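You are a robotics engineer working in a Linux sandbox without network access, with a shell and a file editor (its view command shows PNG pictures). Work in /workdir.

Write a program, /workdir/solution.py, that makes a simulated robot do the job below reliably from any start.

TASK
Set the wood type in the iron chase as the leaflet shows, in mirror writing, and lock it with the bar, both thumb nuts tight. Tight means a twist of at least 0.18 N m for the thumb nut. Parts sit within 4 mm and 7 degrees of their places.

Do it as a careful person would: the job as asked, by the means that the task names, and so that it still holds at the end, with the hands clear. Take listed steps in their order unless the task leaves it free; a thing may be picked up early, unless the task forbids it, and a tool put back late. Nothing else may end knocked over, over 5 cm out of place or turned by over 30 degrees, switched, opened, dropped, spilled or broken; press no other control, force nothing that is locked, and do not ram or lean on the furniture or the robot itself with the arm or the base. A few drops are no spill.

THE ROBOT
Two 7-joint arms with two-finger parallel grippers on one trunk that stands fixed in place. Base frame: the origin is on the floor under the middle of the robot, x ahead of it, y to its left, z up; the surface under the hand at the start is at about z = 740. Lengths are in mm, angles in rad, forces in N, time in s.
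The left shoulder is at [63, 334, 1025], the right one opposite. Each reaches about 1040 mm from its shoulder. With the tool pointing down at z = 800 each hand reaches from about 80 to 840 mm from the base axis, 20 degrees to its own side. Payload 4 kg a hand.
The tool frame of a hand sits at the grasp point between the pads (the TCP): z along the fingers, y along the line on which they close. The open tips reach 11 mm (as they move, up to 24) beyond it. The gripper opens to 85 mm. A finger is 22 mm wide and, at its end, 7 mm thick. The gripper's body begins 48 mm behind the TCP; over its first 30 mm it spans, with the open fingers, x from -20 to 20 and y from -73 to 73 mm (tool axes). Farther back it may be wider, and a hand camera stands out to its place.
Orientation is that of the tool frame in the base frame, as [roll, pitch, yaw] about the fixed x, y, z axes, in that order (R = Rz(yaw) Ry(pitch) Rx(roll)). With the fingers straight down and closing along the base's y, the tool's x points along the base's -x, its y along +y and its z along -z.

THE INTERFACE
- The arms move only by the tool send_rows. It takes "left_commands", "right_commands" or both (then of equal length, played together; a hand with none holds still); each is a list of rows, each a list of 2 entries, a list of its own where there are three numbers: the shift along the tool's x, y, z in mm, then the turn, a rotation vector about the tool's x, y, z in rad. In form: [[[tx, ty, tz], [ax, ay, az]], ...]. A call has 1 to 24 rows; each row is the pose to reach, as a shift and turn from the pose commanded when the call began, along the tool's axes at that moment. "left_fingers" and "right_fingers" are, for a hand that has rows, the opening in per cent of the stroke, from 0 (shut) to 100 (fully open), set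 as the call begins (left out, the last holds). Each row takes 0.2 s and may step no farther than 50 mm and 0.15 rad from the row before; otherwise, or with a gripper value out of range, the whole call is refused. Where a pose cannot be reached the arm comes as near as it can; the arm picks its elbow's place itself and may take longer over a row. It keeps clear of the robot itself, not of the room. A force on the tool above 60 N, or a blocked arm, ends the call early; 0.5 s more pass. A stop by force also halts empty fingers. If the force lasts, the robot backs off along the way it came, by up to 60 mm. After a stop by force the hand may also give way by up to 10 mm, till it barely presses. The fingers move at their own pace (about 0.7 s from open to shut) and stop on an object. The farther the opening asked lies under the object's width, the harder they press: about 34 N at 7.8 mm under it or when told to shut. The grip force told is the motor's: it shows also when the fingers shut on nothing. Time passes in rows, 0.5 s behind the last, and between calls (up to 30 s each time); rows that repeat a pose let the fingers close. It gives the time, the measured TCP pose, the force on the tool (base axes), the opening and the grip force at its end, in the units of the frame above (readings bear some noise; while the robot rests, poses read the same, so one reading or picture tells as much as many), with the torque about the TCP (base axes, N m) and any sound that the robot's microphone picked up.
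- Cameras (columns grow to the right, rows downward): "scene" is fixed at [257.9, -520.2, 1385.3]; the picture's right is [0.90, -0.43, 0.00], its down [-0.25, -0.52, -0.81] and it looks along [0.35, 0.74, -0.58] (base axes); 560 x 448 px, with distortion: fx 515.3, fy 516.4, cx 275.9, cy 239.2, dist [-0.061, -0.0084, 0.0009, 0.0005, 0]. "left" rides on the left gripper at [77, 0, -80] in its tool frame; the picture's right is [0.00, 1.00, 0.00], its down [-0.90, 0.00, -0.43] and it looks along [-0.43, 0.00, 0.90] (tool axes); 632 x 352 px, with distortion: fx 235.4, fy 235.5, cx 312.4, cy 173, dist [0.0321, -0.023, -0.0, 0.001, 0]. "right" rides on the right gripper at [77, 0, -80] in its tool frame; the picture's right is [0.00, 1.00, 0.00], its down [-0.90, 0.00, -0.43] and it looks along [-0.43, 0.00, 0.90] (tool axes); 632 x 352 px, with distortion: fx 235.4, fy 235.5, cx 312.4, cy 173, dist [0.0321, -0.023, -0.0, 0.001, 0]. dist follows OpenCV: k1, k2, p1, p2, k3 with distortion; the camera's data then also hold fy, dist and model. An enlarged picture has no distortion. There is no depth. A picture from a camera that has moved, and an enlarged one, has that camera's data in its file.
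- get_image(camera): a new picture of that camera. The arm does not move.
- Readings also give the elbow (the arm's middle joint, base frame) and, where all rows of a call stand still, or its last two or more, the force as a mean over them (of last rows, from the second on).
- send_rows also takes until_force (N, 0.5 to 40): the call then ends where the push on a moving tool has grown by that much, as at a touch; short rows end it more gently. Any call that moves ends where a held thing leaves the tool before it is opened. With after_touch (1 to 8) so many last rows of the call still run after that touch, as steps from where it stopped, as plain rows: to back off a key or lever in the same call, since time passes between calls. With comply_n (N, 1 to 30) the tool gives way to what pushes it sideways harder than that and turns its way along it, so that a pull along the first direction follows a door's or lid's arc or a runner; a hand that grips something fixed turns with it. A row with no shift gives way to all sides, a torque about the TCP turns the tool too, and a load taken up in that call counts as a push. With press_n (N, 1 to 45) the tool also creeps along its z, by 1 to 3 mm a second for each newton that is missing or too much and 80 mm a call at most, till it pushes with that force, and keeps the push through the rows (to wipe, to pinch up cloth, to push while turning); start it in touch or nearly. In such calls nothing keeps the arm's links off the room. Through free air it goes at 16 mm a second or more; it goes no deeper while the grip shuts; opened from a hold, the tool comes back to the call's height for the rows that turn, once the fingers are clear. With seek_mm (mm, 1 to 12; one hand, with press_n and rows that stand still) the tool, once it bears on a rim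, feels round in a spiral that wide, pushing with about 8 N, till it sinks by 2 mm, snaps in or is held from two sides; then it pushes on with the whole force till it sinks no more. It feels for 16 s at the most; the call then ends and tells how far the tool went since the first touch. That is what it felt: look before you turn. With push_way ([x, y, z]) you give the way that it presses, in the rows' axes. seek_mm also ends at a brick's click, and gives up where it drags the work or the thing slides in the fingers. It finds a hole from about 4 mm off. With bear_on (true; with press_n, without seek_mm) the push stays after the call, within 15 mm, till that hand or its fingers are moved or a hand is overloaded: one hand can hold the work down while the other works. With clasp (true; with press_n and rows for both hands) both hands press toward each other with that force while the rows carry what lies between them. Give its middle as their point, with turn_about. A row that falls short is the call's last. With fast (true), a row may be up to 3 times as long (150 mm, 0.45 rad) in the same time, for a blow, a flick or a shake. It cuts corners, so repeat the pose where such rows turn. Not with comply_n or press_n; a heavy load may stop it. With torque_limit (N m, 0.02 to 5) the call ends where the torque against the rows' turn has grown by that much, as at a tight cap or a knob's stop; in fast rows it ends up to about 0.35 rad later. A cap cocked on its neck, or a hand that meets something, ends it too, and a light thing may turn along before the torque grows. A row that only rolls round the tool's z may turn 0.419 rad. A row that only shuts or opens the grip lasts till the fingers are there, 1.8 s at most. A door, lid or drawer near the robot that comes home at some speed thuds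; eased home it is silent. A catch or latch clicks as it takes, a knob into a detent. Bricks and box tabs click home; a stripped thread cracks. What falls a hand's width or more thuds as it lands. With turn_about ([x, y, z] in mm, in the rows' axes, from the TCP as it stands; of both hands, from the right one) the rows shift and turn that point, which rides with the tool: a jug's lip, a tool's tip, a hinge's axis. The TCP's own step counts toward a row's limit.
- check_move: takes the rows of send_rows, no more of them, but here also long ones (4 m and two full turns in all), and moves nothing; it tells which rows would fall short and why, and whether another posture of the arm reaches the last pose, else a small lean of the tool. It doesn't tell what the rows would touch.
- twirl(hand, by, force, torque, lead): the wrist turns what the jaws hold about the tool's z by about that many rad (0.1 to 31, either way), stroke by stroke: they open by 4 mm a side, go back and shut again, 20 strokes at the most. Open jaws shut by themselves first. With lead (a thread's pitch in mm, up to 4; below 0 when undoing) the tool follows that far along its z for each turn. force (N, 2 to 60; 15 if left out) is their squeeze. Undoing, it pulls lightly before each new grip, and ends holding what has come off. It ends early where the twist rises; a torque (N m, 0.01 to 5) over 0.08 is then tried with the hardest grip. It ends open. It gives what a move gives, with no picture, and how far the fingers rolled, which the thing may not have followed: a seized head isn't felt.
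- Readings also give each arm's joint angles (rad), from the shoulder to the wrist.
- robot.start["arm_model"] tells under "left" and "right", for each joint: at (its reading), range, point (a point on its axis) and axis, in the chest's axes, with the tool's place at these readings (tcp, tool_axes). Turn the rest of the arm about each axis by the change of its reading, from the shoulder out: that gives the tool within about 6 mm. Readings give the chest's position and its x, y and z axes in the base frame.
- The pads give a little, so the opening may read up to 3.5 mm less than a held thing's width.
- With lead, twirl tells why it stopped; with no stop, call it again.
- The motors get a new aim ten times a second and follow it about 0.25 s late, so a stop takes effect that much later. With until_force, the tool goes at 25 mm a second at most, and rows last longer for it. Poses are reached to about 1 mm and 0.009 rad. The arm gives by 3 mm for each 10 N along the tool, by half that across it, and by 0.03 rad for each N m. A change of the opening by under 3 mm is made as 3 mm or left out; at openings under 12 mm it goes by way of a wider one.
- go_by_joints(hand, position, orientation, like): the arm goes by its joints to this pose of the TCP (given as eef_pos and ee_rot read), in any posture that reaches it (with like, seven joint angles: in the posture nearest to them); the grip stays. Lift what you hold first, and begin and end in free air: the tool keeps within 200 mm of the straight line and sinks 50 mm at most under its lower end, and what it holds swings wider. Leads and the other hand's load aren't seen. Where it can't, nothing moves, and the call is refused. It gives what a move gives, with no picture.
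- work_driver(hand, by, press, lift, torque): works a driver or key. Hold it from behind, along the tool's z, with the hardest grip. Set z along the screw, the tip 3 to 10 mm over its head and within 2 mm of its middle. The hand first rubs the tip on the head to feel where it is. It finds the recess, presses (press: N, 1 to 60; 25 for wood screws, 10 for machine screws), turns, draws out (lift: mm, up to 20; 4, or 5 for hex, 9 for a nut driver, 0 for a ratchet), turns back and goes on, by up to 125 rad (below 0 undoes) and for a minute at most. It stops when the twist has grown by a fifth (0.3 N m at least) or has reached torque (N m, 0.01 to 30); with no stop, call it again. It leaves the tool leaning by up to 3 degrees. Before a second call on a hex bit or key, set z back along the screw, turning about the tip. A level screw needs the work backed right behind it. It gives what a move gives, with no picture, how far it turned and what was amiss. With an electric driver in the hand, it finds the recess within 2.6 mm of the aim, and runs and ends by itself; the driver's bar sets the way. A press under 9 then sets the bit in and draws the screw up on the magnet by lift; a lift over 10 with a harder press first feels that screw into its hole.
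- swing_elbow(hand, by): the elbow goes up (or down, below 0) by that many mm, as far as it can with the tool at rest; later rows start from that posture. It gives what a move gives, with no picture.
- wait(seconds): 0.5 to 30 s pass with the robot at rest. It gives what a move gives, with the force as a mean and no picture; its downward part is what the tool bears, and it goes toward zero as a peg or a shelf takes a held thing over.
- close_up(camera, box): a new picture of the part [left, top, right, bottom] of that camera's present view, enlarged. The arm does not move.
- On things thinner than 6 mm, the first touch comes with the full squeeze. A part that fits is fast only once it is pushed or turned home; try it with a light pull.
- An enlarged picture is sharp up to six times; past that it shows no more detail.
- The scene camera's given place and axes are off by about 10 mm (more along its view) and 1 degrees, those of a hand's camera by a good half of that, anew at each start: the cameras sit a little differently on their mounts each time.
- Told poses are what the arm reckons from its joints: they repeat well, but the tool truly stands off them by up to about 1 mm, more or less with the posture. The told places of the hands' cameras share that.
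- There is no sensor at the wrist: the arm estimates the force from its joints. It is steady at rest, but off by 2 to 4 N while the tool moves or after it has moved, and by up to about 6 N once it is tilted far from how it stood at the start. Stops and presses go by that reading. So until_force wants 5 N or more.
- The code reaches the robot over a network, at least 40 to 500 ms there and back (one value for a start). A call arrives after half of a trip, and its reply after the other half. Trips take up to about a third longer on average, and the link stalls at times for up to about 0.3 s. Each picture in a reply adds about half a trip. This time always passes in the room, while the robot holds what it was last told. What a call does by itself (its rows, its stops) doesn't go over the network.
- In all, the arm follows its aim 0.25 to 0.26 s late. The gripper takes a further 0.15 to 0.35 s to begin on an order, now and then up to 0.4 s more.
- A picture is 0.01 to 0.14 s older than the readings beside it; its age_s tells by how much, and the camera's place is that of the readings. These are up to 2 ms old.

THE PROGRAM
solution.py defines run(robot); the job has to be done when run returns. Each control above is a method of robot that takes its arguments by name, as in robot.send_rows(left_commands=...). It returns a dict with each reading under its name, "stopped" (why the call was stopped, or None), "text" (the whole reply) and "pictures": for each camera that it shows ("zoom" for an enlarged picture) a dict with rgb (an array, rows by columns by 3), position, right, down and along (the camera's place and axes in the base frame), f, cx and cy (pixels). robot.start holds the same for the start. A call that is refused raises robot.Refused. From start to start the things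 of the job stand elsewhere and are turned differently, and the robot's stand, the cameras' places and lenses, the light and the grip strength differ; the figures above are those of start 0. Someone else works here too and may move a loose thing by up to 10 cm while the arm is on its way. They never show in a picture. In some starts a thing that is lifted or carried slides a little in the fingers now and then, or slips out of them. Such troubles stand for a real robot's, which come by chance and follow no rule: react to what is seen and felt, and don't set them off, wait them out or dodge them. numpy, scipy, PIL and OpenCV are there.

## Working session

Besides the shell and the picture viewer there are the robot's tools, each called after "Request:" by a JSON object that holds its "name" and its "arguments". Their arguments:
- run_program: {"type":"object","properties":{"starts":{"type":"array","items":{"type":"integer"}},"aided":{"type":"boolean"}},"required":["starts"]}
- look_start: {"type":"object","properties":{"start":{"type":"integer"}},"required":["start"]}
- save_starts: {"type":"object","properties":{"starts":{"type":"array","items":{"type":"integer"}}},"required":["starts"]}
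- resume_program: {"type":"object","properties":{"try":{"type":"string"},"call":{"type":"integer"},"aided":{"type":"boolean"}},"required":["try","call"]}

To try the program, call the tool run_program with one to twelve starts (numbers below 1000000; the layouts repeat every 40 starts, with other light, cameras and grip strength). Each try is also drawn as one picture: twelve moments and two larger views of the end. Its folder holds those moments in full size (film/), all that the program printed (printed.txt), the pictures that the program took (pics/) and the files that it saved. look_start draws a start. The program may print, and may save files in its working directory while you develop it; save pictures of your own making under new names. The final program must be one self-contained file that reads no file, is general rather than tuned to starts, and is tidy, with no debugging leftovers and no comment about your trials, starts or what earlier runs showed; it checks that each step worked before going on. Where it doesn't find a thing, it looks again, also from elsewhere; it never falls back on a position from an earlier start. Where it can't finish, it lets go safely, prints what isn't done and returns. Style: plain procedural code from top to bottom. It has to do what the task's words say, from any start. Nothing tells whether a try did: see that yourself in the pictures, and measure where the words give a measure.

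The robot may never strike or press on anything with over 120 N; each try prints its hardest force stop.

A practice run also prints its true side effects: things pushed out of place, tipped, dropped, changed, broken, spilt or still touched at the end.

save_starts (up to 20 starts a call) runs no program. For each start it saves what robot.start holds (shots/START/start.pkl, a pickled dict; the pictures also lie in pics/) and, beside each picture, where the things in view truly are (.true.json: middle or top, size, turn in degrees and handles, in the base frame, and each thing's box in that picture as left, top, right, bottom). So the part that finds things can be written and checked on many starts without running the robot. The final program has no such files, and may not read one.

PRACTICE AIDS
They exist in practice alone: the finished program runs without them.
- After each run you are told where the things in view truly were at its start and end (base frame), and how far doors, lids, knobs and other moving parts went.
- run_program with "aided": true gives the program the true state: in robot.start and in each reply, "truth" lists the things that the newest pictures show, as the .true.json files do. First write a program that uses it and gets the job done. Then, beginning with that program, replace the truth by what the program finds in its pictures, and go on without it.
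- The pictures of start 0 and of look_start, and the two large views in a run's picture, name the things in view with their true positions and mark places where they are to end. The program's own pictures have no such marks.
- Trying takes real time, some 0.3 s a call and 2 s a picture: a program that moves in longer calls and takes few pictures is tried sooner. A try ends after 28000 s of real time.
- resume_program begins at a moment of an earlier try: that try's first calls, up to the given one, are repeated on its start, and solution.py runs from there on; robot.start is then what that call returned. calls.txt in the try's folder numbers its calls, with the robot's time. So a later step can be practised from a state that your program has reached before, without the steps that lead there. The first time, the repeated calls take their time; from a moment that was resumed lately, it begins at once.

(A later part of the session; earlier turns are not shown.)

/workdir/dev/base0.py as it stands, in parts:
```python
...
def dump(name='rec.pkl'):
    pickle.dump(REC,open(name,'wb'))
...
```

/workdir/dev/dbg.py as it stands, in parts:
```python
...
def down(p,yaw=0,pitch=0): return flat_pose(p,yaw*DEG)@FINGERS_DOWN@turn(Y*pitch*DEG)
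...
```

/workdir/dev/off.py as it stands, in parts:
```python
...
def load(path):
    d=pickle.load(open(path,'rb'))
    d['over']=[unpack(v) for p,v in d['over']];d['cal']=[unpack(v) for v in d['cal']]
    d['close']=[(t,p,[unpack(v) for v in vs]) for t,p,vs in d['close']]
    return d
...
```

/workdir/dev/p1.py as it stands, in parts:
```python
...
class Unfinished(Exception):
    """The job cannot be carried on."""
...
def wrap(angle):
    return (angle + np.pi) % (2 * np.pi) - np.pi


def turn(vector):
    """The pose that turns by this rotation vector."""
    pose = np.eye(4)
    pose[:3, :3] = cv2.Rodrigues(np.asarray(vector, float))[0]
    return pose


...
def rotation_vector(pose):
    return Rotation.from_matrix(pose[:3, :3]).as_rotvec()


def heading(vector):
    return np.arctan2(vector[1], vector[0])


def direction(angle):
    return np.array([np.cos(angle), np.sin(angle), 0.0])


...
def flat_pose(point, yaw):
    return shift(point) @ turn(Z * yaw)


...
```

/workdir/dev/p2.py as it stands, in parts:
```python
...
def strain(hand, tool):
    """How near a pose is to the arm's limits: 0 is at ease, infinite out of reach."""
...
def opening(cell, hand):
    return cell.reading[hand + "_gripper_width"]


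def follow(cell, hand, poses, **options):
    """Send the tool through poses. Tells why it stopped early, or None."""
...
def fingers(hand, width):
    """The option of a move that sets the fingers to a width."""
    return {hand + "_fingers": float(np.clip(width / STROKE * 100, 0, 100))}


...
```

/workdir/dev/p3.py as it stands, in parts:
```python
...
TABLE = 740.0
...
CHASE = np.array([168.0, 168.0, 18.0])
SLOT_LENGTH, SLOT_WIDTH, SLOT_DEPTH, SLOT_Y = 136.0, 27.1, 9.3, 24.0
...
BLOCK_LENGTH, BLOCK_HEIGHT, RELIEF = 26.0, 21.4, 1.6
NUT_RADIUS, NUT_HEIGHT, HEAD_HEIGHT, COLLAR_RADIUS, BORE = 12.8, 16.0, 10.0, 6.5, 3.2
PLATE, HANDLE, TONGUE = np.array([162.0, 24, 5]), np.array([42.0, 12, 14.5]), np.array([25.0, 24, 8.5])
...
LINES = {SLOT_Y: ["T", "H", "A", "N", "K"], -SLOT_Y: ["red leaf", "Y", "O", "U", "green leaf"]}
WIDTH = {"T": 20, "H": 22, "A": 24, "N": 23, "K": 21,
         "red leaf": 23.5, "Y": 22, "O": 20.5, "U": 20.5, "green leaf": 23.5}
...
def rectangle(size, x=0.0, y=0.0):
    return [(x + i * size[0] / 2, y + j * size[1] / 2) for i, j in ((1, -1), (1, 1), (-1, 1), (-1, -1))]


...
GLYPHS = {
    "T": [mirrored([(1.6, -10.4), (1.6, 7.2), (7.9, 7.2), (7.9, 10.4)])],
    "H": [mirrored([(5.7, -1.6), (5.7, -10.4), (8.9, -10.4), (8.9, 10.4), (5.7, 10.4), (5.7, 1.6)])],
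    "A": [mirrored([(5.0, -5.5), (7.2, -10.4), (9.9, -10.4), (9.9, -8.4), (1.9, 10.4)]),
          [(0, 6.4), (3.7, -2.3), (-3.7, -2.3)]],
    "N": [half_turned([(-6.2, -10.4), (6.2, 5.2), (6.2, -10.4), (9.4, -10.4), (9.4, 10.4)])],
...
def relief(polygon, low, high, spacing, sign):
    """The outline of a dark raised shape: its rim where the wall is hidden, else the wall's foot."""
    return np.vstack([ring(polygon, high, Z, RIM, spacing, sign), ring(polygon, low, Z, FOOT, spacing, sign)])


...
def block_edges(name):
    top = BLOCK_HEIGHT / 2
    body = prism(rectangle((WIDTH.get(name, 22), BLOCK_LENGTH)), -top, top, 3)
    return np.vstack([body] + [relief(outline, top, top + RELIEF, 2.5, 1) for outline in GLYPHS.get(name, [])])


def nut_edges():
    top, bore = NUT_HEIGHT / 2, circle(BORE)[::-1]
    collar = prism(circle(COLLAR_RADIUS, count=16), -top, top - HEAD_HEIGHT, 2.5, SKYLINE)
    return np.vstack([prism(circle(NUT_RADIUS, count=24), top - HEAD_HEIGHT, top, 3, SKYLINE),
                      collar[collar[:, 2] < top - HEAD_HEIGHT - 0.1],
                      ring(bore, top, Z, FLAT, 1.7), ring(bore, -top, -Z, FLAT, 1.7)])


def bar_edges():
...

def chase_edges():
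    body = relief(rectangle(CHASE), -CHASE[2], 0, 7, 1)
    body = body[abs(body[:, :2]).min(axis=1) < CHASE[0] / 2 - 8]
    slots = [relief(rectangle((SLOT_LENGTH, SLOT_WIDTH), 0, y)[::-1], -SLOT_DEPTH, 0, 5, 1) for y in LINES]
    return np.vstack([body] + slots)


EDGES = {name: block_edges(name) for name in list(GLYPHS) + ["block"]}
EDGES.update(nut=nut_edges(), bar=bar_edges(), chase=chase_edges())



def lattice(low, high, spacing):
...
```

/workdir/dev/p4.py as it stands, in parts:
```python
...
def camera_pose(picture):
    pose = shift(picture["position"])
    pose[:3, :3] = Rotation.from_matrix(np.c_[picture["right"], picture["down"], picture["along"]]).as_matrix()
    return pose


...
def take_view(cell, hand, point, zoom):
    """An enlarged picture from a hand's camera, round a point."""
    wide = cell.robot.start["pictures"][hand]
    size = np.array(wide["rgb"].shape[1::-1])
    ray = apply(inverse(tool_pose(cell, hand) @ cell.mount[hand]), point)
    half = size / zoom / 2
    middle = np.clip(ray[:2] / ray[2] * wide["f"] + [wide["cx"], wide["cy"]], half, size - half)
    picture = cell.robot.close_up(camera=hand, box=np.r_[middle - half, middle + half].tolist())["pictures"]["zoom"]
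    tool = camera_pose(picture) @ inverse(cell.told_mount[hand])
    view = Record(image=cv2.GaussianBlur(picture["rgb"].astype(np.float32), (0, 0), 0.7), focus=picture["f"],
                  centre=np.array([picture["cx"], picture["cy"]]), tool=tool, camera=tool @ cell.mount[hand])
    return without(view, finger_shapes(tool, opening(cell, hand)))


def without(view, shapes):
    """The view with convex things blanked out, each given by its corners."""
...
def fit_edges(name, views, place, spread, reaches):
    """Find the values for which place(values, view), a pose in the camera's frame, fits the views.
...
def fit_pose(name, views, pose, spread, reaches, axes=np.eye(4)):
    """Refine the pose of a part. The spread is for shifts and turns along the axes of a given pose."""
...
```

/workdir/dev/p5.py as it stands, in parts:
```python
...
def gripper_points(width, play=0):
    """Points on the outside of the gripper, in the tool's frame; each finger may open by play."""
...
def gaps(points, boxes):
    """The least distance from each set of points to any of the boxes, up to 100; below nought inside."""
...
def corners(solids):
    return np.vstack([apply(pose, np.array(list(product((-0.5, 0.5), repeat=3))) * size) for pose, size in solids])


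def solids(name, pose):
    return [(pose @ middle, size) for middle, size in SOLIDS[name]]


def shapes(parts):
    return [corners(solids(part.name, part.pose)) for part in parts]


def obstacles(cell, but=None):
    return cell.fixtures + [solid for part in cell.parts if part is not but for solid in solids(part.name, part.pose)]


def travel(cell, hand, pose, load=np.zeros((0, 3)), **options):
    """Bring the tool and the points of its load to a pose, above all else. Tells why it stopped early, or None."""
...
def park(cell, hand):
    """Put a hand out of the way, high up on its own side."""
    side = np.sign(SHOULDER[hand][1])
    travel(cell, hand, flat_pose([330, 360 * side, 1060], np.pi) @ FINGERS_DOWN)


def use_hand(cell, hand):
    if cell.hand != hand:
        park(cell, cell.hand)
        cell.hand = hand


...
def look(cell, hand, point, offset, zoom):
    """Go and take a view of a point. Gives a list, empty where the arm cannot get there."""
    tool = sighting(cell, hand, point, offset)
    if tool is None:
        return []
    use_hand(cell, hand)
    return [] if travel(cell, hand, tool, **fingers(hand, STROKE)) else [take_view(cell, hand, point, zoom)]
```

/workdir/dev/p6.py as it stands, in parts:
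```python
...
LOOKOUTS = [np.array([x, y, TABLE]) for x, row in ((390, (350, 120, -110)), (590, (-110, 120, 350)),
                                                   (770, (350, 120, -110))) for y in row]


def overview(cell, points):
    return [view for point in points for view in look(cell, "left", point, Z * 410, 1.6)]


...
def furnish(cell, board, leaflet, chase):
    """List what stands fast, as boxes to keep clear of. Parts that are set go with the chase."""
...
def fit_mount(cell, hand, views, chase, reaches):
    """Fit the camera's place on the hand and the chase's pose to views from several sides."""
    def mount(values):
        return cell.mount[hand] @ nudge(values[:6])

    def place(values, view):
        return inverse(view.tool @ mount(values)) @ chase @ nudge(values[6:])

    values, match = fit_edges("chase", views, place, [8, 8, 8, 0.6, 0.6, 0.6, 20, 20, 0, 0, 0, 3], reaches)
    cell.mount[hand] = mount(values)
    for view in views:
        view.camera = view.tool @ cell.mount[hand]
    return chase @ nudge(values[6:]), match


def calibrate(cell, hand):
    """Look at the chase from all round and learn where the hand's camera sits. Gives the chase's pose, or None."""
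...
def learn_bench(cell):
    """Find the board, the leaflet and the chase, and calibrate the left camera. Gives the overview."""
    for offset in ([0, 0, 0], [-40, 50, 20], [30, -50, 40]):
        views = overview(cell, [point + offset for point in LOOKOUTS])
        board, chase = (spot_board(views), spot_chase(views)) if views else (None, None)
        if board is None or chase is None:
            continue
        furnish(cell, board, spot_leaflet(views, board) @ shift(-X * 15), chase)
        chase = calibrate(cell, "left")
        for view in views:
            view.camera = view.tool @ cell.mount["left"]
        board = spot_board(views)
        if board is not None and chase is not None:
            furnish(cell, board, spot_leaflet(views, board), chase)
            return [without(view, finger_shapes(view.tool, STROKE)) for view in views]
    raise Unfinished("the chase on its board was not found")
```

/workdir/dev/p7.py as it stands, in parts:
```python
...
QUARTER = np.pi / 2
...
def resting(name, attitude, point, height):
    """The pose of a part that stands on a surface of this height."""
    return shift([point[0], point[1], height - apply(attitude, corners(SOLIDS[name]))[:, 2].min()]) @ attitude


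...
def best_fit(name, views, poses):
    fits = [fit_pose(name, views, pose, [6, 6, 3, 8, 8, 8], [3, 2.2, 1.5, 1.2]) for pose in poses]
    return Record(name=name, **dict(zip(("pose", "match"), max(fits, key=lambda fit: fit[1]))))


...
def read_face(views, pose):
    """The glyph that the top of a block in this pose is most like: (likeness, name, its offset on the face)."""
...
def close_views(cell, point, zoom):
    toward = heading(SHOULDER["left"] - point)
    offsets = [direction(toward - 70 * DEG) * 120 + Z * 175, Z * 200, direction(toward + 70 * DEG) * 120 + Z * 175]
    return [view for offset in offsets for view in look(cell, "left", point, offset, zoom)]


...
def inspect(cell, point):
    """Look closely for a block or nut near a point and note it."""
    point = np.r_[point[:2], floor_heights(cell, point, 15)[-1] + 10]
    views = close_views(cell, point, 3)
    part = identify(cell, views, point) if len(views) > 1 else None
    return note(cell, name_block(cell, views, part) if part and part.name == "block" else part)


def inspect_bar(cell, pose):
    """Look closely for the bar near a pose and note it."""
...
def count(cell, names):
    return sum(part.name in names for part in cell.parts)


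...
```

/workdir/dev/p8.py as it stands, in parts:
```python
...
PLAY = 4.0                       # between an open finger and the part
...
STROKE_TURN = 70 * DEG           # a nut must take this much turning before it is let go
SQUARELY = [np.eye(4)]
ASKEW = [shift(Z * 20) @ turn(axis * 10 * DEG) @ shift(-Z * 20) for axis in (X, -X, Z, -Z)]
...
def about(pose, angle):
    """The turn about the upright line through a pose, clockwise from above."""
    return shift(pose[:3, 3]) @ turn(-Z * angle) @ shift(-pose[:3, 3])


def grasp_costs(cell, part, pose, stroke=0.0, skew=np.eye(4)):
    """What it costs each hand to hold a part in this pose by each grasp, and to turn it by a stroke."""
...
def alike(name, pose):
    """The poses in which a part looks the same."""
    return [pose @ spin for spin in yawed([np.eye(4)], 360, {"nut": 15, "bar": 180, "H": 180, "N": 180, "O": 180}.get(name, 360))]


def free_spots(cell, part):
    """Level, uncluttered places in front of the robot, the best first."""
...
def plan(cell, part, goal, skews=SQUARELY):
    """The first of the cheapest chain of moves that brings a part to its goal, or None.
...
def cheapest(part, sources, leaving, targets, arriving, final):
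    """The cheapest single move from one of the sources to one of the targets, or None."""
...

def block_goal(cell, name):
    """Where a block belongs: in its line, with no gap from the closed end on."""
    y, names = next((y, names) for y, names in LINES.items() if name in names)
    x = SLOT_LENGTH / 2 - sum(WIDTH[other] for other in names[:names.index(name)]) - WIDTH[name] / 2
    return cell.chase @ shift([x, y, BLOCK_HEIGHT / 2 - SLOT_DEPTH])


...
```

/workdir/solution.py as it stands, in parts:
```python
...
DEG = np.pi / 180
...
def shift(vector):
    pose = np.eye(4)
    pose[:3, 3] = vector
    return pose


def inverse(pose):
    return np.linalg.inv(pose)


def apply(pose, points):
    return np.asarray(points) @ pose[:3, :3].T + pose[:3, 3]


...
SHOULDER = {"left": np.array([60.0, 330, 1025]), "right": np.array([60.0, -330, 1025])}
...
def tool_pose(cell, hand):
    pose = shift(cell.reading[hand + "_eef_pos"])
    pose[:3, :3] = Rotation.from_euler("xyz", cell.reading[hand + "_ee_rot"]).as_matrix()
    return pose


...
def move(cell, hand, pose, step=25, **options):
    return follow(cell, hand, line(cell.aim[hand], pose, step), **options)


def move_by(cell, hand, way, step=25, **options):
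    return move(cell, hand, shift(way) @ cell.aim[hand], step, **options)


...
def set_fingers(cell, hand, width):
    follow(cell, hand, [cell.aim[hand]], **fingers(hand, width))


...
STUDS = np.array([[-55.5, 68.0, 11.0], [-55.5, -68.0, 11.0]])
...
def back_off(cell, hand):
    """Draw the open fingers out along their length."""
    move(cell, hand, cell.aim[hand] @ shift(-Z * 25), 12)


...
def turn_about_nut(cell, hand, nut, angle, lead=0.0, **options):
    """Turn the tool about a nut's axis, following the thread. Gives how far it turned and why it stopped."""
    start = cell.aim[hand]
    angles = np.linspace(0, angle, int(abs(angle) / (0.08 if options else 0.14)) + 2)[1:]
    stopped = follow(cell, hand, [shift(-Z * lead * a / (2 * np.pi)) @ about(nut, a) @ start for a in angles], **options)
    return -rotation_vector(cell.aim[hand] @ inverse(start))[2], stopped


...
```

```bash
cd /workdir; ls -l --time-style=full-iso runs/017_start2/solution.py runs/017_start2/v000.pkl runs/017_start2/v053.pkl runs/017_start2/log.txt runs/017_start2/film.png; cat dev/build.sh; cat > dev/x_pull.py <<'EOF'

def run(robot):
    cell = Record(robot=robot, reading=robot.start, hand="left", hands=list(SHOULDER), parts=[])
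    cell.aim = {hand: tool_pose(cell, hand) for hand in SHOULDER}
    v, _, chase = pickle.load(open('/workdir/runs/017_start2/v049.pkl', 'rb'))
    v, _, nutpose = pickle.load(open('/workdir/runs/017_start2/v048.pkl', 'rb'))
    grasp = inverse(nutpose) @ v['tool']
    hand = 'left'
    stud = min(STUDS, key=lambda s: np.linalg.norm(apply(chase, s) - nutpose[:3, 3]))
    goal = nutpose.copy(); goal[:3, 3] = apply(chase, stud + Z * 8)
    print('tilt', np.arccos(-v['tool'][2, 2]) / DEG, goal[:3, 3])
    def show(tag, st=None):
        r = cell.reading
        nut = (tool_pose(cell, hand) @ inverse(grasp))[:3, 3] - goal[:3, 3]
        print(tag, 'aim', ((cell.aim[hand] @ inverse(grasp))[:3, 3] - goal[:3, 3]), 'is', nut, 'F', r['left_wrist_force'], 'M', r['left_moment'], 'w', r['left_gripper_width'], bool(st))
    move(cell, hand, shift(Z * 6) @ goal @ grasp, 3); show('hover')
    for z in (1, 0, -1, -2, -3):
        st = move(cell, hand, shift(Z * z) @ goal @ grasp, 1); show('down %d' % z, st)
    for z in (1.5,):
        st = move(cell, hand, shift(Z * z) @ goal @ grasp, .5); show('up %.1f' % z, st)
    st = move(cell, hand, shift(Z * -3) @ goal @ grasp, 1); show('down', st)
    for k in range(4):
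        t, st = turn_about_nut(cell, hand, goal, 25 * DEG, 1.0, torque_limit=0.3); show('turn %.0f' % (t / DEG), st)
    for k in range(5):
        st = move_by(cell, hand, Z, .5); show('pull', st)
    move_by(cell, hand, -Z * 3.5, 1); show('back')
    set_fingers(cell, hand, 34); show('open')
    back_off(cell, hand)
EOF
sh dev/build.sh dev/x_pull.py
```

```text
-rw-r--r-- 1 agent agent 1235873 1970-01-01 00:00:00.000000000 +0000 runs/017_start2/film.png
-rw-r--r-- 1 agent agent    7889 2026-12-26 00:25:49.006914988 +0000 runs/017_start2/log.txt
-rw-r--r-- 1 agent agent   70912 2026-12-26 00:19:13.024015288 +0000 runs/017_start2/solution.py
-rw-r--r-- 1 agent agent 1331778 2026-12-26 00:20:52.962468062 +0000 runs/017_start2/v000.pkl
-rw-r--r-- 1 agent agent 1331780 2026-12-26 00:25:43.329097457 +0000 runs/017_start2/v053.pkl
cd /workdir; cat dev/p[0-9].py dev/log.py "$@" > solution.py; python3 -c "import solution"; rm -rf __pycache__
```

Request:
{"name": "resume_program", "arguments": {"try": "017_start2", "call": 427, "aided": true}}

```text
start 2: the program ran to its end; ended at 678 s after 20 calls; force stops 0; side effects: none; picture: runs/018_start2/film.png
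truly, at the start (base frame, mm): iron chase middle [635.0, 60.0, 763.0], turned -90.0 degrees; letter t block middle [528.0, 374.0, 752.0], turned -100.0 degrees; letter h block middle [365.0, 29.0, 752.0], turned 99.0 degrees; letter a block middle [577.0, 276.0, 761.0], turned 127.0 degrees; letter n block middle [484.0, -104.0, 761.0], turned -139.0 degrees; letter k block middle [684.0, 254.0, 761.0], turned -79.0 degrees; red leaf block middle [748.0, 306.0, 752.0], turned -159.0 degrees; letter y block middle [760.0, -138.0, 761.0], turned 61.0 degrees; letter o block middle [772.0, -48.0, 761.0], turned 19.0 degrees; letter u block middle [498.0, 230.0, 761.0], turned -105.0 degrees; green leaf block middle [694.0, -112.0, 761.0], turned 112.0 degrees; locking bar middle [482.0, 81.0, 763.0], turned -158.0 degrees; thumb nut middle [753.0, 169.0, 757.0], turned -102.0 degrees; thumb nut middle [649.0, -119.0, 757.0], turned -175.0 degrees; blue project board middle [625.0, 60.0, 744.0], turned -90.0 degrees; yellow leaf blotter middle [527.0, -263.0, 763.0], turned -90.0 degrees
truly, at the end (base frame, mm): iron chase middle [635.0, 60.0, 763.0], turned -90.0 degrees; letter t block middle [659.0, 2.0, 769.0], turned -90.0 degrees; letter h block middle [659.0, 23.0, 769.0], turned 90.0 degrees; letter a block middle [658.0, 46.0, 769.0], turned -90.0 degrees; letter n block middle [658.0, 69.0, 769.0], turned -90.0 degrees; letter k block middle [658.0, 92.0, 769.0], turned -90.0 degrees; red leaf block middle [610.0, 4.0, 769.0], turned -90.0 degrees; letter y block middle [611.0, 26.0, 769.0], turned -90.0 degrees; letter o block middle [611.0, 48.0, 769.0], turned 90.0 degrees; letter u block middle [610.0, 68.0, 769.0], turned -90.0 degrees; green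 leaf block middle [610.0, 91.0, 769.0], turned -90.0 degrees; locking bar middle [635.0, 116.0, 772.0], turned -90.0 degrees; thumb nut middle [703.0, 115.0, 785.0], turned 102.0 degrees; thumb nut middle [649.0, -119.0, 757.0], turned -175.0 degrees; blue project board middle [625.0, 60.0, 744.0], turned -90.0 degrees; type leaflet middle [916.0, 73.0, 873.0], turned -88.0 degrees
tilt 10.071166415563429 [702.44 115.49 786.  ]
hover aim [0. 0. 6.] is [ 0.33 -0.61  6.27] F [-0.4, 0.7, 0.4] M [-0.15, 0.29, 0.06] w 24.9 False
down 1 aim [0. 0. 1.] is [ 0.03 -0.41  0.47] F [-1.2, 0.0, 1.4] M [0.07, 0.25, 0.01] w 24.9 False
down 0 aim [0. 0. 0.] is [ 0.13 -0.41  0.47] F [-1.2, -0.1, 1.4] M [0.08, 0.26, 0.01] w 24.9 False
down -1 aim [ 0.  0. -1.] is [-0.17 -0.21 -0.63] F [0.1, -0.6, 1.2] M [0.28, 0.21, 0.01] w 24.4 False
down -2 aim [ 0.  0. -2.] is [ 0.03  0.29 -1.63] F [0.4, -0.2, 2.5] M [0.31, 0.31, -0.05] w 23.5 False
down -3 aim [ 0.  0. -3.] is [ 0.03  0.29 -1.63] F [-0.1, -0.1, 4.5] M [0.3, 0.35, -0.05] w 23.5 False
up 1.5 aim [0.  0.  1.5] is [ 0.03  0.29 -1.63] F [1.4, -1.4, -4.5] M [0.29, 0.29, -0.06] w 23.5 False
down aim [ 0.  0. -3.] is [ 0.03  0.29 -1.63] F [-1.8, -0.2, 3.0] M [0.3, 0.38, -0.07] w 23.5 False
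turn 25 aim [ 0.    0.   -3.07] is [ 0.01  0.5  -1.82] F [-0.1, 1.1, 2.7] M [-0.02, 0.12, -0.18] w 23.5 False
turn 25 aim [ 0.    0.   -3.14] is [ 0.48  0.61 -1.92] F [1.2, 2.4, 3.1] M [-0.02, 0.04, -0.15] w 23.5 False
turn 25 aim [ 0.    0.   -3.21] is [ 0.82  0.92 -1.92] F [-0.3, 3.3, 2.4] M [0.11, -0.15, -0.08] w 23.5 False
turn 25 aim [ 0.    0.   -3.28] is [ 0.96  0.86 -2.13] F [0.9, 2.2, 3.5] M [-0.09, 0.09, -0.12] w 23.5 False
pull aim [ 0.    0.   -2.28] is [ 0.96  0.86 -2.13] F [1.2, 2.0, 2.3] M [-0.09, 0.06, -0.11] w 23.5 False
pull aim [ 0.    0.   -1.28] is [ 0.96  0.76 -2.13] F [1.7, 1.8, 1.0] M [-0.08, 0.05, -0.11] w 23.5 False
pull aim [ 0.    0.   -0.28] is [ 0.96  0.76 -2.13] F [2.2, 1.6, -0.3] M [-0.1, 0.02, -0.11] w 23.5 False
pull aim [0.   0.   0.72] is [ 0.86  0.76 -2.13] F [2.7, 1.4, -1.6] M [-0.11, 0.0, -0.11] w 23.5 False
pull aim [0.   0.   1.72] is [ 0.86  0.78 -2.13] F [3.1, 1.1, -3.0] M [-0.08, -0.03, -0.11] w 23.5 False
back aim [ 0.    0.   -1.78] is [ 0.86  0.76 -2.13] F [1.7, 1.8, 1.0] M [-0.08, 0.04, -0.11] w 23.5 False
open aim [ 0.    0.   -1.78] is [-0.04 -0.44 -1.63] F [-0.4, -0.4, 0.3] M [0.19, 0.06, -0.12] w 33.9 False
```

```bash
cd /workdir; cp -r dev dev_v1; python3 - <<'EOF'
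import re
def sub(path, old, new, n=1):
    s = open(path).read(); assert s.count(old) >= 1, (path, old); open(path, 'w').write(s.replace(old, new) if n == 0 else s.replace(old, new, n))
sub('dev/p3.py', '''def chase_edges():
    body = relief(rectangle(CHASE), -CHASE[2], 0, 7, 1)
    body = body[abs(body[:, :2]).min(axis=1) < CHASE[0] / 2 - 8]
    slots = [relief(rectangle((SLOT_LENGTH, SLOT_WIDTH), 0, y)[::-1], -SLOT_DEPTH, 0, 5, 1) for y in LINES]
    return np.vstack([body] + slots)


EDGES = {name: block_edges(name) for name in list(GLYPHS) + ["block"]}
EDGES.update(nut=nut_edges(), bar=bar_edges(), chase=chase_edges())


''', '''def chase_edges(lines):
    body = relief(rectangle(CHASE), -CHASE[2], 0, 7, 1)
    body = body[abs(body[:, :2]).min(axis=1) < CHASE[0] / 2 - 8]
    slots = [relief(rectangle((SLOT_LENGTH, SLOT_WIDTH), 0, y)[::-1], -SLOT_DEPTH, 0, 5, 1) for y in lines]
    return np.vstack([body] + slots)


EDGES = {name: block_edges(name) for name in list(GLYPHS) + ["block"]}
EDGES.update(nut=nut_edges(), bar=bar_edges(), chase=chase_edges(LINES), outside=chase_edges([]))

''')
sub('dev/p4.py', 'wide = cell.robot.start["pictures"][hand]', 'wide = cell.lens[hand]')
sub('dev/p6.py', '''    values, match = fit_edges("chase", views, place,''', '''    edges = "outside" if any(part.in_place for part in cell.parts) else "chase"
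    values, match = fit_edges(edges, views, place,''')
s = open('dev/p8.py').read()
s = s[:s.index('def block_goal')].rstrip() + '\n'
open('dev/p8.py', 'w').write(s)
EOF
cat > dev/p9.py <<'EOF'


# ---------------------------------------------------------------- picking up and putting down

TOUCH = 8                        # N


def forget(cell, part):
    cell.parts = [known for known in cell.parts if known is not part]


def still_there(views, part):
    return fit_pose(part.name, views, part.pose, [1.5, 1.5, 1, 0, 0, 1], [3, 2])[1] > 0.3


def find(cell, name):
    """The loose part of this name, or else a block that has yet to show its glyph. Looks again if there is none."""
    for offset in LOOKOUT_SHIFTS + [None]:
        for wanted in [name] + ["block"] * (name in GLYPHS):
            loose = [part for part in cell.parts if part.name == wanted and not part.in_place]
            if loose:
                return loose[-1]
        if offset is not None:
            views = overview(cell, offset)
            cell.parts = [part for part in cell.parts if part.in_place or still_there(views, part)]
            survey(cell, views)
    raise Unfinished(f"a part cannot be found: {name}")


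def holds(cell, job):
    return max(1.2, job.width - 4.5) < opening(cell, job.hand) < job.width + 4.5


def back_off(cell, hand):
    """Draw the open fingers out along their length."""
    move(cell, hand, cell.aim[hand] @ shift(-Z * 25), 12)


def let_go(cell, job):
    set_fingers(cell, job.hand, job.width + 2 * PLAY)
    back_off(cell, job.hand)


def grip(cell, part, job):
    """Look at a part once more and close the fingers on it. Tells whether it is between them."""
    hand, tool = job.hand, job.source @ job.grasp @ job.skew
    use_hand(cell, hand)
    stopped = travel(cell, hand, shift(Z * 15) @ tool @ shift(-Z * 25), **fingers(hand, job.width + 2 * PLAY))
    forget(cell, part)
    view = take_view(cell, hand, part.pose[:3, 3], 1.2 if part.name == "bar" else 2.5)
    pose, match = fit_pose(part.name, [view], job.source, [3, 3, 0.5, 0.5, 0.5, 2], [3, 2.2, 1.5, 1.2])
    LOG("pick", part.name, hand, pose[:3, 3] - job.source[:3, 3], match=match, view=(view, part.name, pose))
    if stopped or match < 0.3:
        return False
    job.source, tool = pose, pose @ job.grasp @ job.skew
    move(cell, hand, tool @ shift(-Z * 25), 15)
    if move(cell, hand, tool, 3, until_force=TOUCH):
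        LOG("pick touched", cell.reading[hand + "_wrist_force"], tool_pose(cell, hand)[:3, 3] - tool[:3, 3])
        back_off(cell, hand)
        return False
    set_fingers(cell, hand, 0)
    if not holds(cell, job):
        LOG("pick missed", opening(cell, hand))
        let_go(cell, job)
        return False
    return True


def pick(cell, part, job):
    """Grip a part and lift it. Tells whether it is in the hand."""
    if not grip(cell, part, job):
        return False
    move_by(cell, job.hand, Z * 40, 10)
    return holds(cell, job)


def carry(cell, job, pose):
    """Bring the held part to a pose. Tells whether it is still in the hand."""
    load = corners(solids(job.name, inverse(job.grasp)))
    for _ in range(2):
        if not travel(cell, job.hand, pose @ job.grasp, load) or not holds(cell, job):
            break
    return holds(cell, job)


def see_grip(cell, job):
    """Measure how the part sits in the fingers and correct the grasp. Gives the view, or None."""
    point = (tool_pose(cell, job.hand) @ inverse(job.grasp))[:3, 3]
    view = take_view(cell, job.hand, point, 1.2 if job.name == "bar" else 1.7)
    for slips in ([(0, 0, 0)], product((-5, 0, 5), (-4, 0, 4, 8), (-14, 0, 14))):
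        starts = [view.tool @ shift([x, 0, 20 + z]) @ turn(Y * pitch * DEG) @ shift(-Z * 20) @ inverse(job.grasp)
                  for x, z, pitch in slips]
        pose, match = max((fit_pose(job.name, [view], start, [4, 0.6, 1.5, 0.6, 6, 0.6], [3, 2, 1.4, 1], view.tool)
                           for start in starts), key=lambda fit: fit[1])
        if match > 0.5:
            break
    LOG("grip", job.name, apply(inverse(view.tool), pose[:3, 3]) - inverse(job.grasp)[:3, 3], rotation_vector(inverse(view.tool) @ pose @ job.grasp) / DEG, match=match, view=(view, job.name, pose))
    if match < 0.3:
        return None
    job.grasp = inverse(pose) @ view.tool
    return without(view, [corners(solids(job.name, pose))])


def see_chase(cell, view):
    """Correct the chase's pose from a close view. Tells whether it is there."""
    view = without(view, shapes([part for part in cell.parts if part.name != "bar"]))
    view = without(view, [corners([solid]) for part in cell.parts if part.name == "bar"
                          for solid in solids("bar", part.pose)])
    chase, match = fit_pose("chase", [view], cell.chase, [2, 2, 0, 0, 0, 0.5], [3.5, 2.2, 1.4, 1])
    LOG("chase", apply(inverse(cell.chase), chase[:3, 3]), wrap(heading(chase[:3, 0]) - heading(cell.chase[:3, 0])) / DEG, match=match, view=(view, "chase", chase))
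    if match > 0.3:
        furnish(cell, cell.board, cell.leaflet, chase)
    return match > 0.3


def put_down(cell, job, pose):
    """Put the held part on a free spot and see how it lies."""
    if carry(cell, job, shift(Z * 35) @ pose):
        see_grip(cell, job)
        if not move(cell, job.hand, shift(Z * 8) @ pose @ job.grasp, 5, until_force=TOUCH):
            move(cell, job.hand, pose @ job.grasp, 1.5, until_force=TOUCH - 2)
    let_go(cell, job)
    if job.name == "bar":
        inspect_bar(cell, pose)
    else:
        inspect(cell, pose[:3, 3])


def put_aside(cell, job):
    """Put the held part back where it came from, or on a free spot if that was on the chase."""
    pose = job.source
    if pose[2, 3] > cell.chase[2, 3]:
        spots = free_spots(cell, Record(name=job.name))
        if spots:
            pose = resting(job.name, turn(Z * heading(job.target[:3, 0])), spots[0], spots[0][2])
    put_down(cell, job, pose)


# ---------------------------------------------------------------- setting parts on the chase

def lower(cell, job, pose):
    """Lower the held part to a pose till it meets something. Tells how far above the pose it stays."""
    tool = pose @ job.grasp
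    move(cell, job.hand, shift(Z * (cell.aim[job.hand][2, 3] - tool[2, 3] - 2)) @ tool, 3)
    stopped = move(cell, job.hand, tool, 1.5, until_force=TOUCH)
    LOG("lower", tool_pose(cell, job.hand)[:3, 3] - tool[:3, 3], cell.reading[job.hand + "_wrist_force"], stopped)
    return tool_pose(cell, job.hand)[2, 3] - tool[2, 3]


def beside(cell, pose, offset):
    """A pose shifted along the chase's axes."""
    return shift(cell.chase[:3, :3] @ offset) @ pose


def seat_block(cell, job, goal):
    """Lower a block into its slot, short of its neighbour, and slide it home."""
    for across in (0, 0.7, -0.7, 1.4, -1.4):
        if lower(cell, job, beside(cell, goal, [-3.5, across, 0.6])) < 3:
            stopped = move_by(cell, job.hand, cell.chase[:3, 0] * 5.5, 0.8, until_force=TOUCH - 1)
            LOG("slide", apply(inverse(goal), (tool_pose(cell, job.hand) @ inverse(job.grasp))[:3, 3]), cell.reading[job.hand + "_wrist_force"], stopped)
            return holds(cell, job)
        move_by(cell, job.hand, Z * 6, 3)
        if not holds(cell, job):
            break
    return False


def seat_bar(cell, job, goal):
    """Lower the bar over the studs and into the slots."""
    for x, y in ((0, 0), (-1, 0), (1, 0), (0, 1.2), (0, -1.2)):
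        if lower(cell, job, beside(cell, goal, [x, y, -1])) < 2.5:
            return holds(cell, job)
        move(cell, job.hand, shift(Z * 15) @ goal @ job.grasp, 3)
        if not holds(cell, job):
            break
    return False


def seat_nut(cell, job, goal):
    """Set a nut on its stud and turn it till a light pull shows that the thread has taken."""
    hand = job.hand
    for x, y in ((0, 0), (1.2, 0), (-1.2, 0), (0, 1.2), (0, -1.2)):
        nut = beside(cell, goal, [x, y, 0])
        lower(cell, job, shift(-Z * 3) @ nut)
        turn_nut(cell, hand, nut, room_to_turn(cell, hand, nut, 1, 90 * DEG))
        pressed = tool_pose(cell, hand)
        move_by(cell, hand, Z * (pressed[2, 3] - cell.aim[hand][2, 3] + 4), 1, until_force=TOUCH)
        risen = tool_pose(cell, hand)[2, 3] - pressed[2, 3]
        LOG("start", risen, opening(cell, hand), cell.reading[hand + "_wrist_force"])
        if not holds(cell, job):
            break
        if risen < 1.8:
            move(cell, hand, pressed, 2)
            return True
        move(cell, hand, shift(Z * 8) @ goal @ job.grasp)
    return False


def sits_right(view, name, goal):
    """Whether a view shows a part of this name in its place."""
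    goal = max(alike(name, goal), key=lambda pose: pose[0, 0])
    pose, match = fit_pose(name, [view], goal, [3, 3, 2, 3, 3, 3], [3, 2, 1.4, 1])
    error = inverse(goal) @ pose
    LOG("sits", name, error[:3, 3], rotation_vector(error) / DEG, match=match, view=(view, name, pose))
    if match < 0.3 or np.linalg.norm(error[:3, 3]) > 3 or np.linalg.norm(rotation_vector(error)) > 5 * DEG:
        return False
    return name not in GLYPHS or read_face([view], pose)[1] == name


def install(cell, job, place):
    """Put the held part in its place on the chase and check it. Tells whether it sits there."""
    name, hand, target = job.name, job.hand, inverse(cell.chase) @ job.target
    if not carry(cell, job, shift(Z * {"nut": 14, "bar": 26}.get(name, 28)) @ job.target):
        return False
    view = see_grip(cell, job)
    if view is None or not see_chase(cell, view):
        put_aside(cell, job)
        if view is not None:
            learn_bench(cell)
        return False
    seated = {"nut": seat_nut, "bar": seat_bar}.get(name, seat_block)(cell, job, cell.chase @ target)
    if not seated and holds(cell, job) and not move_by(cell, hand, Z * 30, 2, until_force=TOUCH):
        put_aside(cell, job)
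        return False
    let_go(cell, job)
    goal = cell.chase @ place
    move_by(cell, hand, Z * 20, 10, **fingers(hand, 60))
    views = [take_view(cell, hand, goal[:3, 3], 1.2 if name == "bar" else 2)]
    if not sits_right(views[0], name, goal):
        views = close_views(cell, goal[:3, 3], 1.7 if name == "bar" else 3)
        if not any(sits_right(view, name, goal) for view in views):
            return False
    cell.parts.append(Record(name=name, pose=goal, in_place=True))
    return True


def clear_round(cell, part, pose, reach):
    """Move another loose part from within reach of a part in this pose to a free spot. Tells whether it tried."""
    boxes = solids(part.name, pose)
    others = [(gaps(corners(solids(other.name, other.pose)), boxes), other) for other in cell.parts
              if other is not part and not other.in_place]
    for gap, other in sorted(others, key=lambda entry: entry[0]):
        job = gap < reach and (plan(cell, other, None) or plan(cell, other, None, ASKEW))
        if job:
            LOG("clear", other.name, gap)
            if pick(cell, other, job):
                put_down(cell, job, job.target)
            return True
    return False


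def set_part(cell, name, place):
    """Bring a part to its place in the chase's frame, by way of free spots where one move won't do it."""
    for _ in range(16):
        part = find(cell, name)
        goal = cell.chase @ place if part.name == name else None
        if goal is not None and clear_round(cell, part, goal, 6):
            continue
        job = plan(cell, part, goal) or plan(cell, part, goal, ASKEW)
        LOG("plan", name, part.name, part.pose[:3, 3], job and (job.hand, job.final, round(float(job.cost), 1), float(job.width), round(np.arccos(-(job.target @ job.grasp)[2, 2]) / DEG)))
        if job is None:
            if not clear_round(cell, part, part.pose, 45):
                forget(cell, part)
        elif pick(cell, part, job):
            if not job.final:
                put_down(cell, job, job.target)
            elif install(cell, job, place):
                return
    raise Unfinished(f"a part would not go to its place: {name}")


# ---------------------------------------------------------------- the thumb nuts

THREAD_PITCH = 1.0
TIGHT, TWIST_LIMIT = 0.27, 0.5   # N m; the task asks for 0.18


def room_to_turn(cell, hand, nut, sense, most):
    """How far the tool can be turned about a nut, clockwise for sense 1, with the fingers open."""
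    points, boxes, angle = gripper_points(2 * NUT_RADIUS, PLAY), obstacles(cell), 0.0
    while angle < most:
        pose = about(nut, sense * (angle + 10 * DEG)) @ cell.aim[hand]
        if strain(hand, pose) == np.inf or gaps(apply(pose, points), boxes) < 0.5:
            break
        angle += 10 * DEG
    return angle


def turn_about(cell, hand, nut, angle, step, lead=0.0, **options):
    """Turn the tool about a nut's axis, sinking by lead in a full turn. Tells why it stopped early, or None."""
    angles = np.linspace(0, angle, int(abs(angle) / step) + 2)[1:]
    way = [shift(-Z * lead * angle / (2 * np.pi)) @ about(nut, angle) @ cell.aim[hand] for angle in angles]
    return follow(cell, hand, way, **options)


def turn_nut(cell, hand, nut, angle):
    """One stroke with the nut in the fingers. After a stop the twist is taken up again, so that it can be read."""
    stopped = turn_about(cell, hand, nut, angle, 0.1, THREAD_PITCH, torque_limit=TWIST_LIMIT)
    if stopped:
        turn_about(cell, hand, nut, 5 * DEG, 0.03)
    return stopped


def run_down(cell, job):
    """Turn a gripped nut stroke by stroke till it bears the twist twice running. Tells whether it did."""
    hand, nut, total, firm = job.hand, job.source, 0.0, 0
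    while total < 8 * 2 * np.pi and holds(cell, job):
        stroke = room_to_turn(cell, hand, nut, 1, (25 if firm else 120) * DEG)
        stopped = turn_nut(cell, hand, nut, stroke)
        loaded = cell.reading[hand + "_moment"][2]
        LOG("stroke", stroke / DEG, total / 2 / np.pi, cell.reading[hand + "_moment"], cell.reading[hand + "_wrist_force"], cell.reading[hand + "_eef_pos"], opening(cell, hand), bool(stopped))
        set_fingers(cell, hand, job.width + 2 * PLAY)
        LOG("twist", loaded - cell.reading[hand + "_moment"][2])
        firm = (firm + 1) * (loaded - cell.reading[hand + "_moment"][2] > TIGHT)
        if firm == 2:
            return True
        turn_about(cell, hand, nut, -room_to_turn(cell, hand, nut, -1, (30 if firm else 120) * DEG), 0.14)
        set_fingers(cell, hand, 0)
        total += max(stroke, 30 * DEG)
    return False


def see_nut(cell, stud):
    """Look at a stud from three sides and note the nut on it. Gives the nut, or None."""
    top = cell.chase @ nut_place(stud)
    cell.parts = [part for part in cell.parts if np.linalg.norm(part.pose[:3, 3] - top[:3, 3]) > 12]
    nut = best_fit("nut", close_views(cell, top[:3, 3], 3), [shift(-Z * depth) @ top for depth in (0, 2, 4, 6)])
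    LOG("see_nut", nut.pose[:3, 3] - top[:3, 3], np.arccos(nut.pose[2, 2]) / DEG, match=nut.match)
    if nut.match < 0.35 or np.linalg.norm(nut.pose[:2, 3] - top[:2, 3]) > 5:
        return None
    nut.pose, nut.in_place = shift(nut.pose[:3, 3]), True
    cell.parts.append(nut)
    return nut


def tighten(cell, stud):
    """Tighten the nut on a stud and see that it has come down on the bar."""
    twisted = False
    for _ in range(6):
        nut = see_nut(cell, stud)
        if nut is None:
            learn_bench(cell)
            if see_nut(cell, stud) is None:
                set_part(cell, "nut", nut_place(stud))
            twisted = False
            continue
        if twisted and nut.pose[2, 3] < cell.chase[2, 3] + PLATE[2] + NUT_HEIGHT / 2 + 2:
            return
        poses = alike("nut", nut.pose)
        costs = np.array([grasp_costs(cell, nut, pose, STROKE_TURN) for pose in poses])
        job = cheapest(nut, list(product(poses, SQUARELY)), costs, poses, costs, True)
        LOG("turning", job and (job.hand, round(float(job.cost), 1), round(np.arccos(-(job.target @ job.grasp)[2, 2]) / DEG)))
        if job and grip(cell, nut, job):
            twisted = run_down(cell, job)
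            let_go(cell, job)
    raise Unfinished("a thumb nut would not tighten")


# ---------------------------------------------------------------- the job

BAR_PLACE = flat_pose([STUDS[0, 0], 0, PLATE[2] / 2], QUARTER)


def block_place(name):
    """Where a block belongs: in its line, with no gap from the closed end on."""
    y, names = next((y, names) for y, names in LINES.items() if name in names)
    x = SLOT_LENGTH / 2 - sum(WIDTH[other] for other in names[:names.index(name)]) - WIDTH[name] / 2
    return shift([x, y, BLOCK_HEIGHT / 2 - SLOT_DEPTH])


def nut_place(stud):
    """Where a nut sits on the tip of its stud, before it is run down."""
    return shift(stud + Z * (NUT_HEIGHT / 2 - 1))


def is_set(cell, name):
    return any(part.name == name and part.in_place for part in cell.parts)


def proofread(cell):
    """Look the set blocks over. Gives the names of those that no view shows in their places."""
    doubtful = list(GLYPHS)
    outward = heading(cell.chase[:3, 3] - SHOULDER["left"])
    for offset in [Z * 200] + [direction(outward + angle * DEG) * 70 + Z * 200 for angle in (180, 90, -90)]:
        for view in look(cell, "left", cell.chase[:3, 3], offset, 1.6):
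            see_chase(cell, view)
            doubtful = [name for name in doubtful if not sits_right(view, name, cell.chase @ block_place(name))]
        if not doubtful:
            break
    return doubtful


def set_type(cell):
    """Fill both lines. From a block that is not right on, its line is set anew."""
    for _ in range(3):
        for names in LINES.values():
            for name in names:
                if not is_set(cell, name):
                    set_part(cell, name, block_place(name))
        if not proofread(cell):
            return
        learn_bench(cell)
        wrong = proofread(cell)
        cell.parts = [part for part in cell.parts if part.name not in wrong]
        for names, part in product(LINES.values(), cell.parts):
            if part.name in names and set(names[:names.index(part.name)]) & set(wrong):
                part.in_place = False
    raise Unfinished("the type does not stay in its place")


def lock(cell):
    if not is_set(cell, "bar"):
        set_part(cell, "bar", BAR_PLACE)
    for stud in STUDS:
        set_part(cell, "nut", nut_place(stud))
    for stud in STUDS:
        tighten(cell, stud)
        cell.tight += 1
    wrong = proofread(cell)
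    if wrong:
        raise Unfinished("after locking, these blocks do not look right: " + ", ".join(wrong))


def withdraw(cell):
    """Set down what is still in the hand and take the hand away."""
    hand = cell.hand
    if cell.reading[hand + "_finger_force"] > 5 and opening(cell, hand) > 1.2:
        move_by(cell, hand, Z * (TABLE - cell.aim[hand][2, 3]), 4, until_force=TOUCH)
        set_fingers(cell, hand, opening(cell, hand) + 2 * PLAY)
        back_off(cell, hand)
    park(cell, hand)


def new_cell(robot):
    """All that is known of the robot and the bench."""
    cell = Record(robot=robot, reading=robot.start, hand="right", hands=list(SHOULDER), parts=[], tight=0)
    cell.aim = {hand: tool_pose(cell, hand) for hand in SHOULDER}
    cell.lens = {hand: robot.start["pictures"][hand] for hand in SHOULDER}
    cell.told_mount = {hand: inverse(cell.aim[hand]) @ camera_pose(cell.lens[hand]) for hand in SHOULDER}
    cell.mount = dict(cell.told_mount)
    cell.fixtures = [(shift([600, 0, TABLE - 50]), (2000, 2000, 200))]
    return cell


def run(robot):
    cell = new_cell(robot)
    try:
        views = learn_bench(cell)
        if calibrate(cell, "right") is None:
            cell.hands.remove("right")
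        survey(cell, views)
        LOG("survey", cell.hands, [(p.name, round(p.match, 2)) for p in cell.parts])
        set_type(cell)
        lock(cell)
        print("The type is set and locked, both thumb nuts tight.")
    except (Unfinished, robot.Refused) as trouble:
        missing = [name for name in [*WIDTH, "bar"] if not is_set(cell, name)]
        print(f"Not finished: {trouble}. Not set: {', '.join(missing) or 'none'}. Nuts tight: {cell.tight} of 2.")
    withdraw(cell)
EOF
python3 - <<'EOF'
def sub(path, old, new, n=1):
    s = open(path).read(); assert s.count(old) >= 1, (path, old); open(path, 'w').write(s.replace(old, new, n))
sub('/workdir/dev/p6.py', '''def overview(cell, points):
    return [view for point in points for view in look(cell, "left", point, Z * 410, 1.6)]''', '''def overview(cell, offset):
    return [view for point in LOOKOUTS for view in look(cell, "left", point + offset, Z * 410, 1.6)]''')
sub('/workdir/dev/p6.py', '''(770, (350, 120, -110))) for y in row]
''', '''(770, (350, 120, -110))) for y in row]
LOOKOUT_SHIFTS = [[0, 0, 0], [-40, 50, 20], [30, -50, 40]]
''')
sub('/workdir/dev/p6.py', '''    for offset in ([0, 0, 0], [-40, 50, 20], [30, -50, 40]):
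        views = overview(cell, [point + offset for point in LOOKOUTS])''', '''    for offset in LOOKOUT_SHIFTS:
        views = overview(cell, offset)''')
EOF
cat > dev/log.py <<'EOF'


import pickle, time as _time, os as _os
np.set_printoptions(precision=2, suppress=True, linewidth=200)
_N = [0]; _CELL = [None]; _LOGF = [None]; _CALLS = [0]
_command = command
def command(cell, control, **arguments):
    _CELL[0] = cell
    try:
        r = _command(cell, control, **arguments)
    except cell.robot.Refused as e:
        _CALLS[0] += 1
        LOG('EVENT refused', control, str(e)[:150]); raise
    _CALLS[0] += 1
    extra = [l for l in r['text'].split('\n') if 'sound' in l or 'thud' in l or 'heard' in l]
    if r['stopped'] and not ('until_force' in arguments or 'torque_limit' in arguments) or extra or 'left the tool' in str(r['stopped']):
        LOG('EVENT', control, r['stopped'], extra)
    return r
_take_view = take_view
def take_view(cell, *a):
    _CALLS[0] += 1
    return _take_view(cell, *a)
def _pack(v):
    ok = np.isfinite(v.image).all(axis=2)
    return dict(vars(v), image=cv2.imencode('.png', np.dstack([np.clip(np.nan_to_num(v.image) + .5, 0, 255), ok * 255]).astype(np.uint8))[1])
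def LOG(*a, match=None, view=None):
    if _LOGF[0] is None: _LOGF[0] = open('log.txt', 'w')
    tag = ''
    if view is not None:
        v, name, pose = view
        pickle.dump((_pack(v), name, pose), open('v%03d.pkl' % _N[0], 'wb'))
        tag = '#%d' % _N[0]; _N[0] += 1
    t = _CELL[0].reading['time'] if _CELL[0] else 0
    print('%.0f' % t, *[('%.2f' % x if isinstance(x, float) else x) for x in a], '' if match is None else 'm%.2f' % match, tag, file=_LOGF[0], flush=True)
def _state(cell):
    return {k: v for k, v in vars(cell).items() if k not in ('robot', 'reading')}
_note = note
def note(cell, part):
    r = _note(cell, part)
    LOG('note', part and (part.name, part.pose[:3, 3].round(1), round(np.arccos(min(1, part.pose[2, 2])) / DEG), round(part.match, 2)), r)
    return r
_identify = identify
def identify(cell, views, point):
    r = _identify(cell, views, point)
    pickle.dump((_state(cell), [_pack(v) for v in views], point), open('id%04d.pkl' % _CALLS[0], 'wb'))
    if r is None or r.match < 0.55: LOG('identify', _CALLS[0], point, r and (r.name, r.match))
    return r
_survey = survey
def survey(cell, views):
    pickle.dump((_state(cell), [_pack(v) for v in views]), open('survey%04d.pkl' % _CALLS[0], 'wb'))
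    LOG('surveying', _CALLS[0])
    return _survey(cell, views)
def _dumping(f):
    def g(cell, *a):
        pickle.dump(_state(cell), open('cell%04d.pkl' % _CALLS[0], 'wb'))
        LOG('==', f.__name__, a[0] if a else '', 'call', _CALLS[0])
        return f(cell, *a)
    return g
set_part, tighten, learn_bench = _dumping(set_part), _dumping(tighten), _dumping(learn_bench)
def resumed(robot, path):
    cell = Record(robot=robot, reading=robot.start, **pickle.load(open(path, 'rb')))
    _CALLS[0] = int(path[-8:-4]); _CELL[0] = cell
    return cell
EOF
python3 - <<'EOF'
s=open('/workdir/dev/off.py').read()
s+='''
def unpng(v):
    im=cv2.imdecode(v['image'],-1).astype(np.float32);rgb=im[...,:3].copy();rgb[im[...,3]<128]=np.nan
    return Record(**{**v,'image':rgb})
def vload(run,n):
    v,name,pose=pickle.load(open(glob.glob('/workdir/runs/%s*/v%03d.pkl'%(run,n))[0],'rb'));return unpng(v),name,pose
def LOG(*a,**k):pass
'''
open('/workdir/dev/off.py','w').write(s)
EOF
cat dev/mont.py; sh dev/build.sh; df -h /workdir | tail -1
```

```text
import sys
from PIL import Image, ImageDraw
def mont(ims,cols,out,scale=1,labels=None):
    ims=[Image.open(i) if isinstance(i,str) else (i if isinstance(i,Image.Image) else Image.fromarray(i)) for i in ims]
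    if scale!=1: ims=[i.resize((int(i.width*scale),int(i.height*scale)),Image.LANCZOS) for i in ims]
    w=max(i.width for i in ims);h=max(i.height for i in ims)
    W=Image.new('RGB',(w*cols,h*((len(ims)+cols-1)//cols)))
    for k,i in enumerate(ims):
        W.paste(i,((k%cols)*w,(k//cols)*h))
        if labels: ImageDraw.Draw(W).text(((k%cols)*w+2,(k//cols)*h+2),str(labels[k]),fill=(255,255,0))
    W.save(out)
if __name__=='__main__':
    mont(sys.argv[3:],int(sys.argv[2]),sys.argv[1])
/dev/vda        252G  2.4G   79G   3% /
```

Request:
{"name": "run_program", "arguments": {"starts": [2]}}

```text
start 2: the program ran to its end; ended at 1870 s after 1011 calls; force stops 0; side effects: none; picture: runs/019_start2/film.png
truly, at the start (base frame, mm): iron chase middle [635.0, 60.0, 763.0], turned -90.0 degrees; letter t block middle [528.0, 374.0, 752.0], turned -100.0 degrees; letter h block middle [365.0, 29.0, 752.0], turned 99.0 degrees; letter a block middle [577.0, 276.0, 761.0], turned 127.0 degrees; letter n block middle [484.0, -104.0, 761.0], turned -139.0 degrees; letter k block middle [684.0, 254.0, 761.0], turned -79.0 degrees; red leaf block middle [748.0, 306.0, 752.0], turned -159.0 degrees; letter y block middle [760.0, -138.0, 761.0], turned 61.0 degrees; letter o block middle [772.0, -48.0, 761.0], turned 19.0 degrees; letter u block middle [498.0, 230.0, 761.0], turned -105.0 degrees; green leaf block middle [694.0, -112.0, 761.0], turned 112.0 degrees; locking bar middle [482.0, 81.0, 763.0], turned -158.0 degrees; thumb nut middle [753.0, 169.0, 757.0], turned -102.0 degrees; thumb nut middle [649.0, -119.0, 757.0], turned -175.0 degrees; blue project board middle [625.0, 60.0, 744.0], turned -90.0 degrees; yellow leaf blotter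 middle [527.0, -263.0, 763.0], turned -90.0 degrees
truly, at the end (base frame, mm): iron chase middle [633.0, 62.0, 763.0], turned -91.0 degrees; letter t block middle [656.0, 4.0, 769.0], turned -91.0 degrees; letter h block middle [656.0, 25.0, 769.0], turned 89.0 degrees; letter a block middle [656.0, 48.0, 769.0], turned -91.0 degrees; letter n block middle [656.0, 72.0, 769.0], turned -91.0 degrees; letter k block middle [657.0, 94.0, 769.0], turned -91.0 degrees; red leaf block middle [607.0, 7.0, 769.0], turned -91.0 degrees; letter y block middle [608.0, 30.0, 769.0], turned -91.0 degrees; letter o block middle [609.0, 51.0, 769.0], turned -91.0 degrees; letter u block middle [608.0, 71.0, 769.0], turned -91.0 degrees; green leaf block middle [610.0, 94.0, 769.0], turned -91.0 degrees; locking bar middle [633.0, 118.0, 772.0], turned -91.0 degrees; thumb nut middle [566.0, 119.0, 780.0], turned 138.0 degrees; thumb nut middle [702.0, 117.0, 780.0], turned 89.0 degrees; wing nut middle [530.0, -392.0, 758.0], turned 0.0 degrees; yellow leaf blotter middle [527.0, -263.0, 763.0], turned -90.0 degrees
The type is set and locked, both thumb nuts tight.
```

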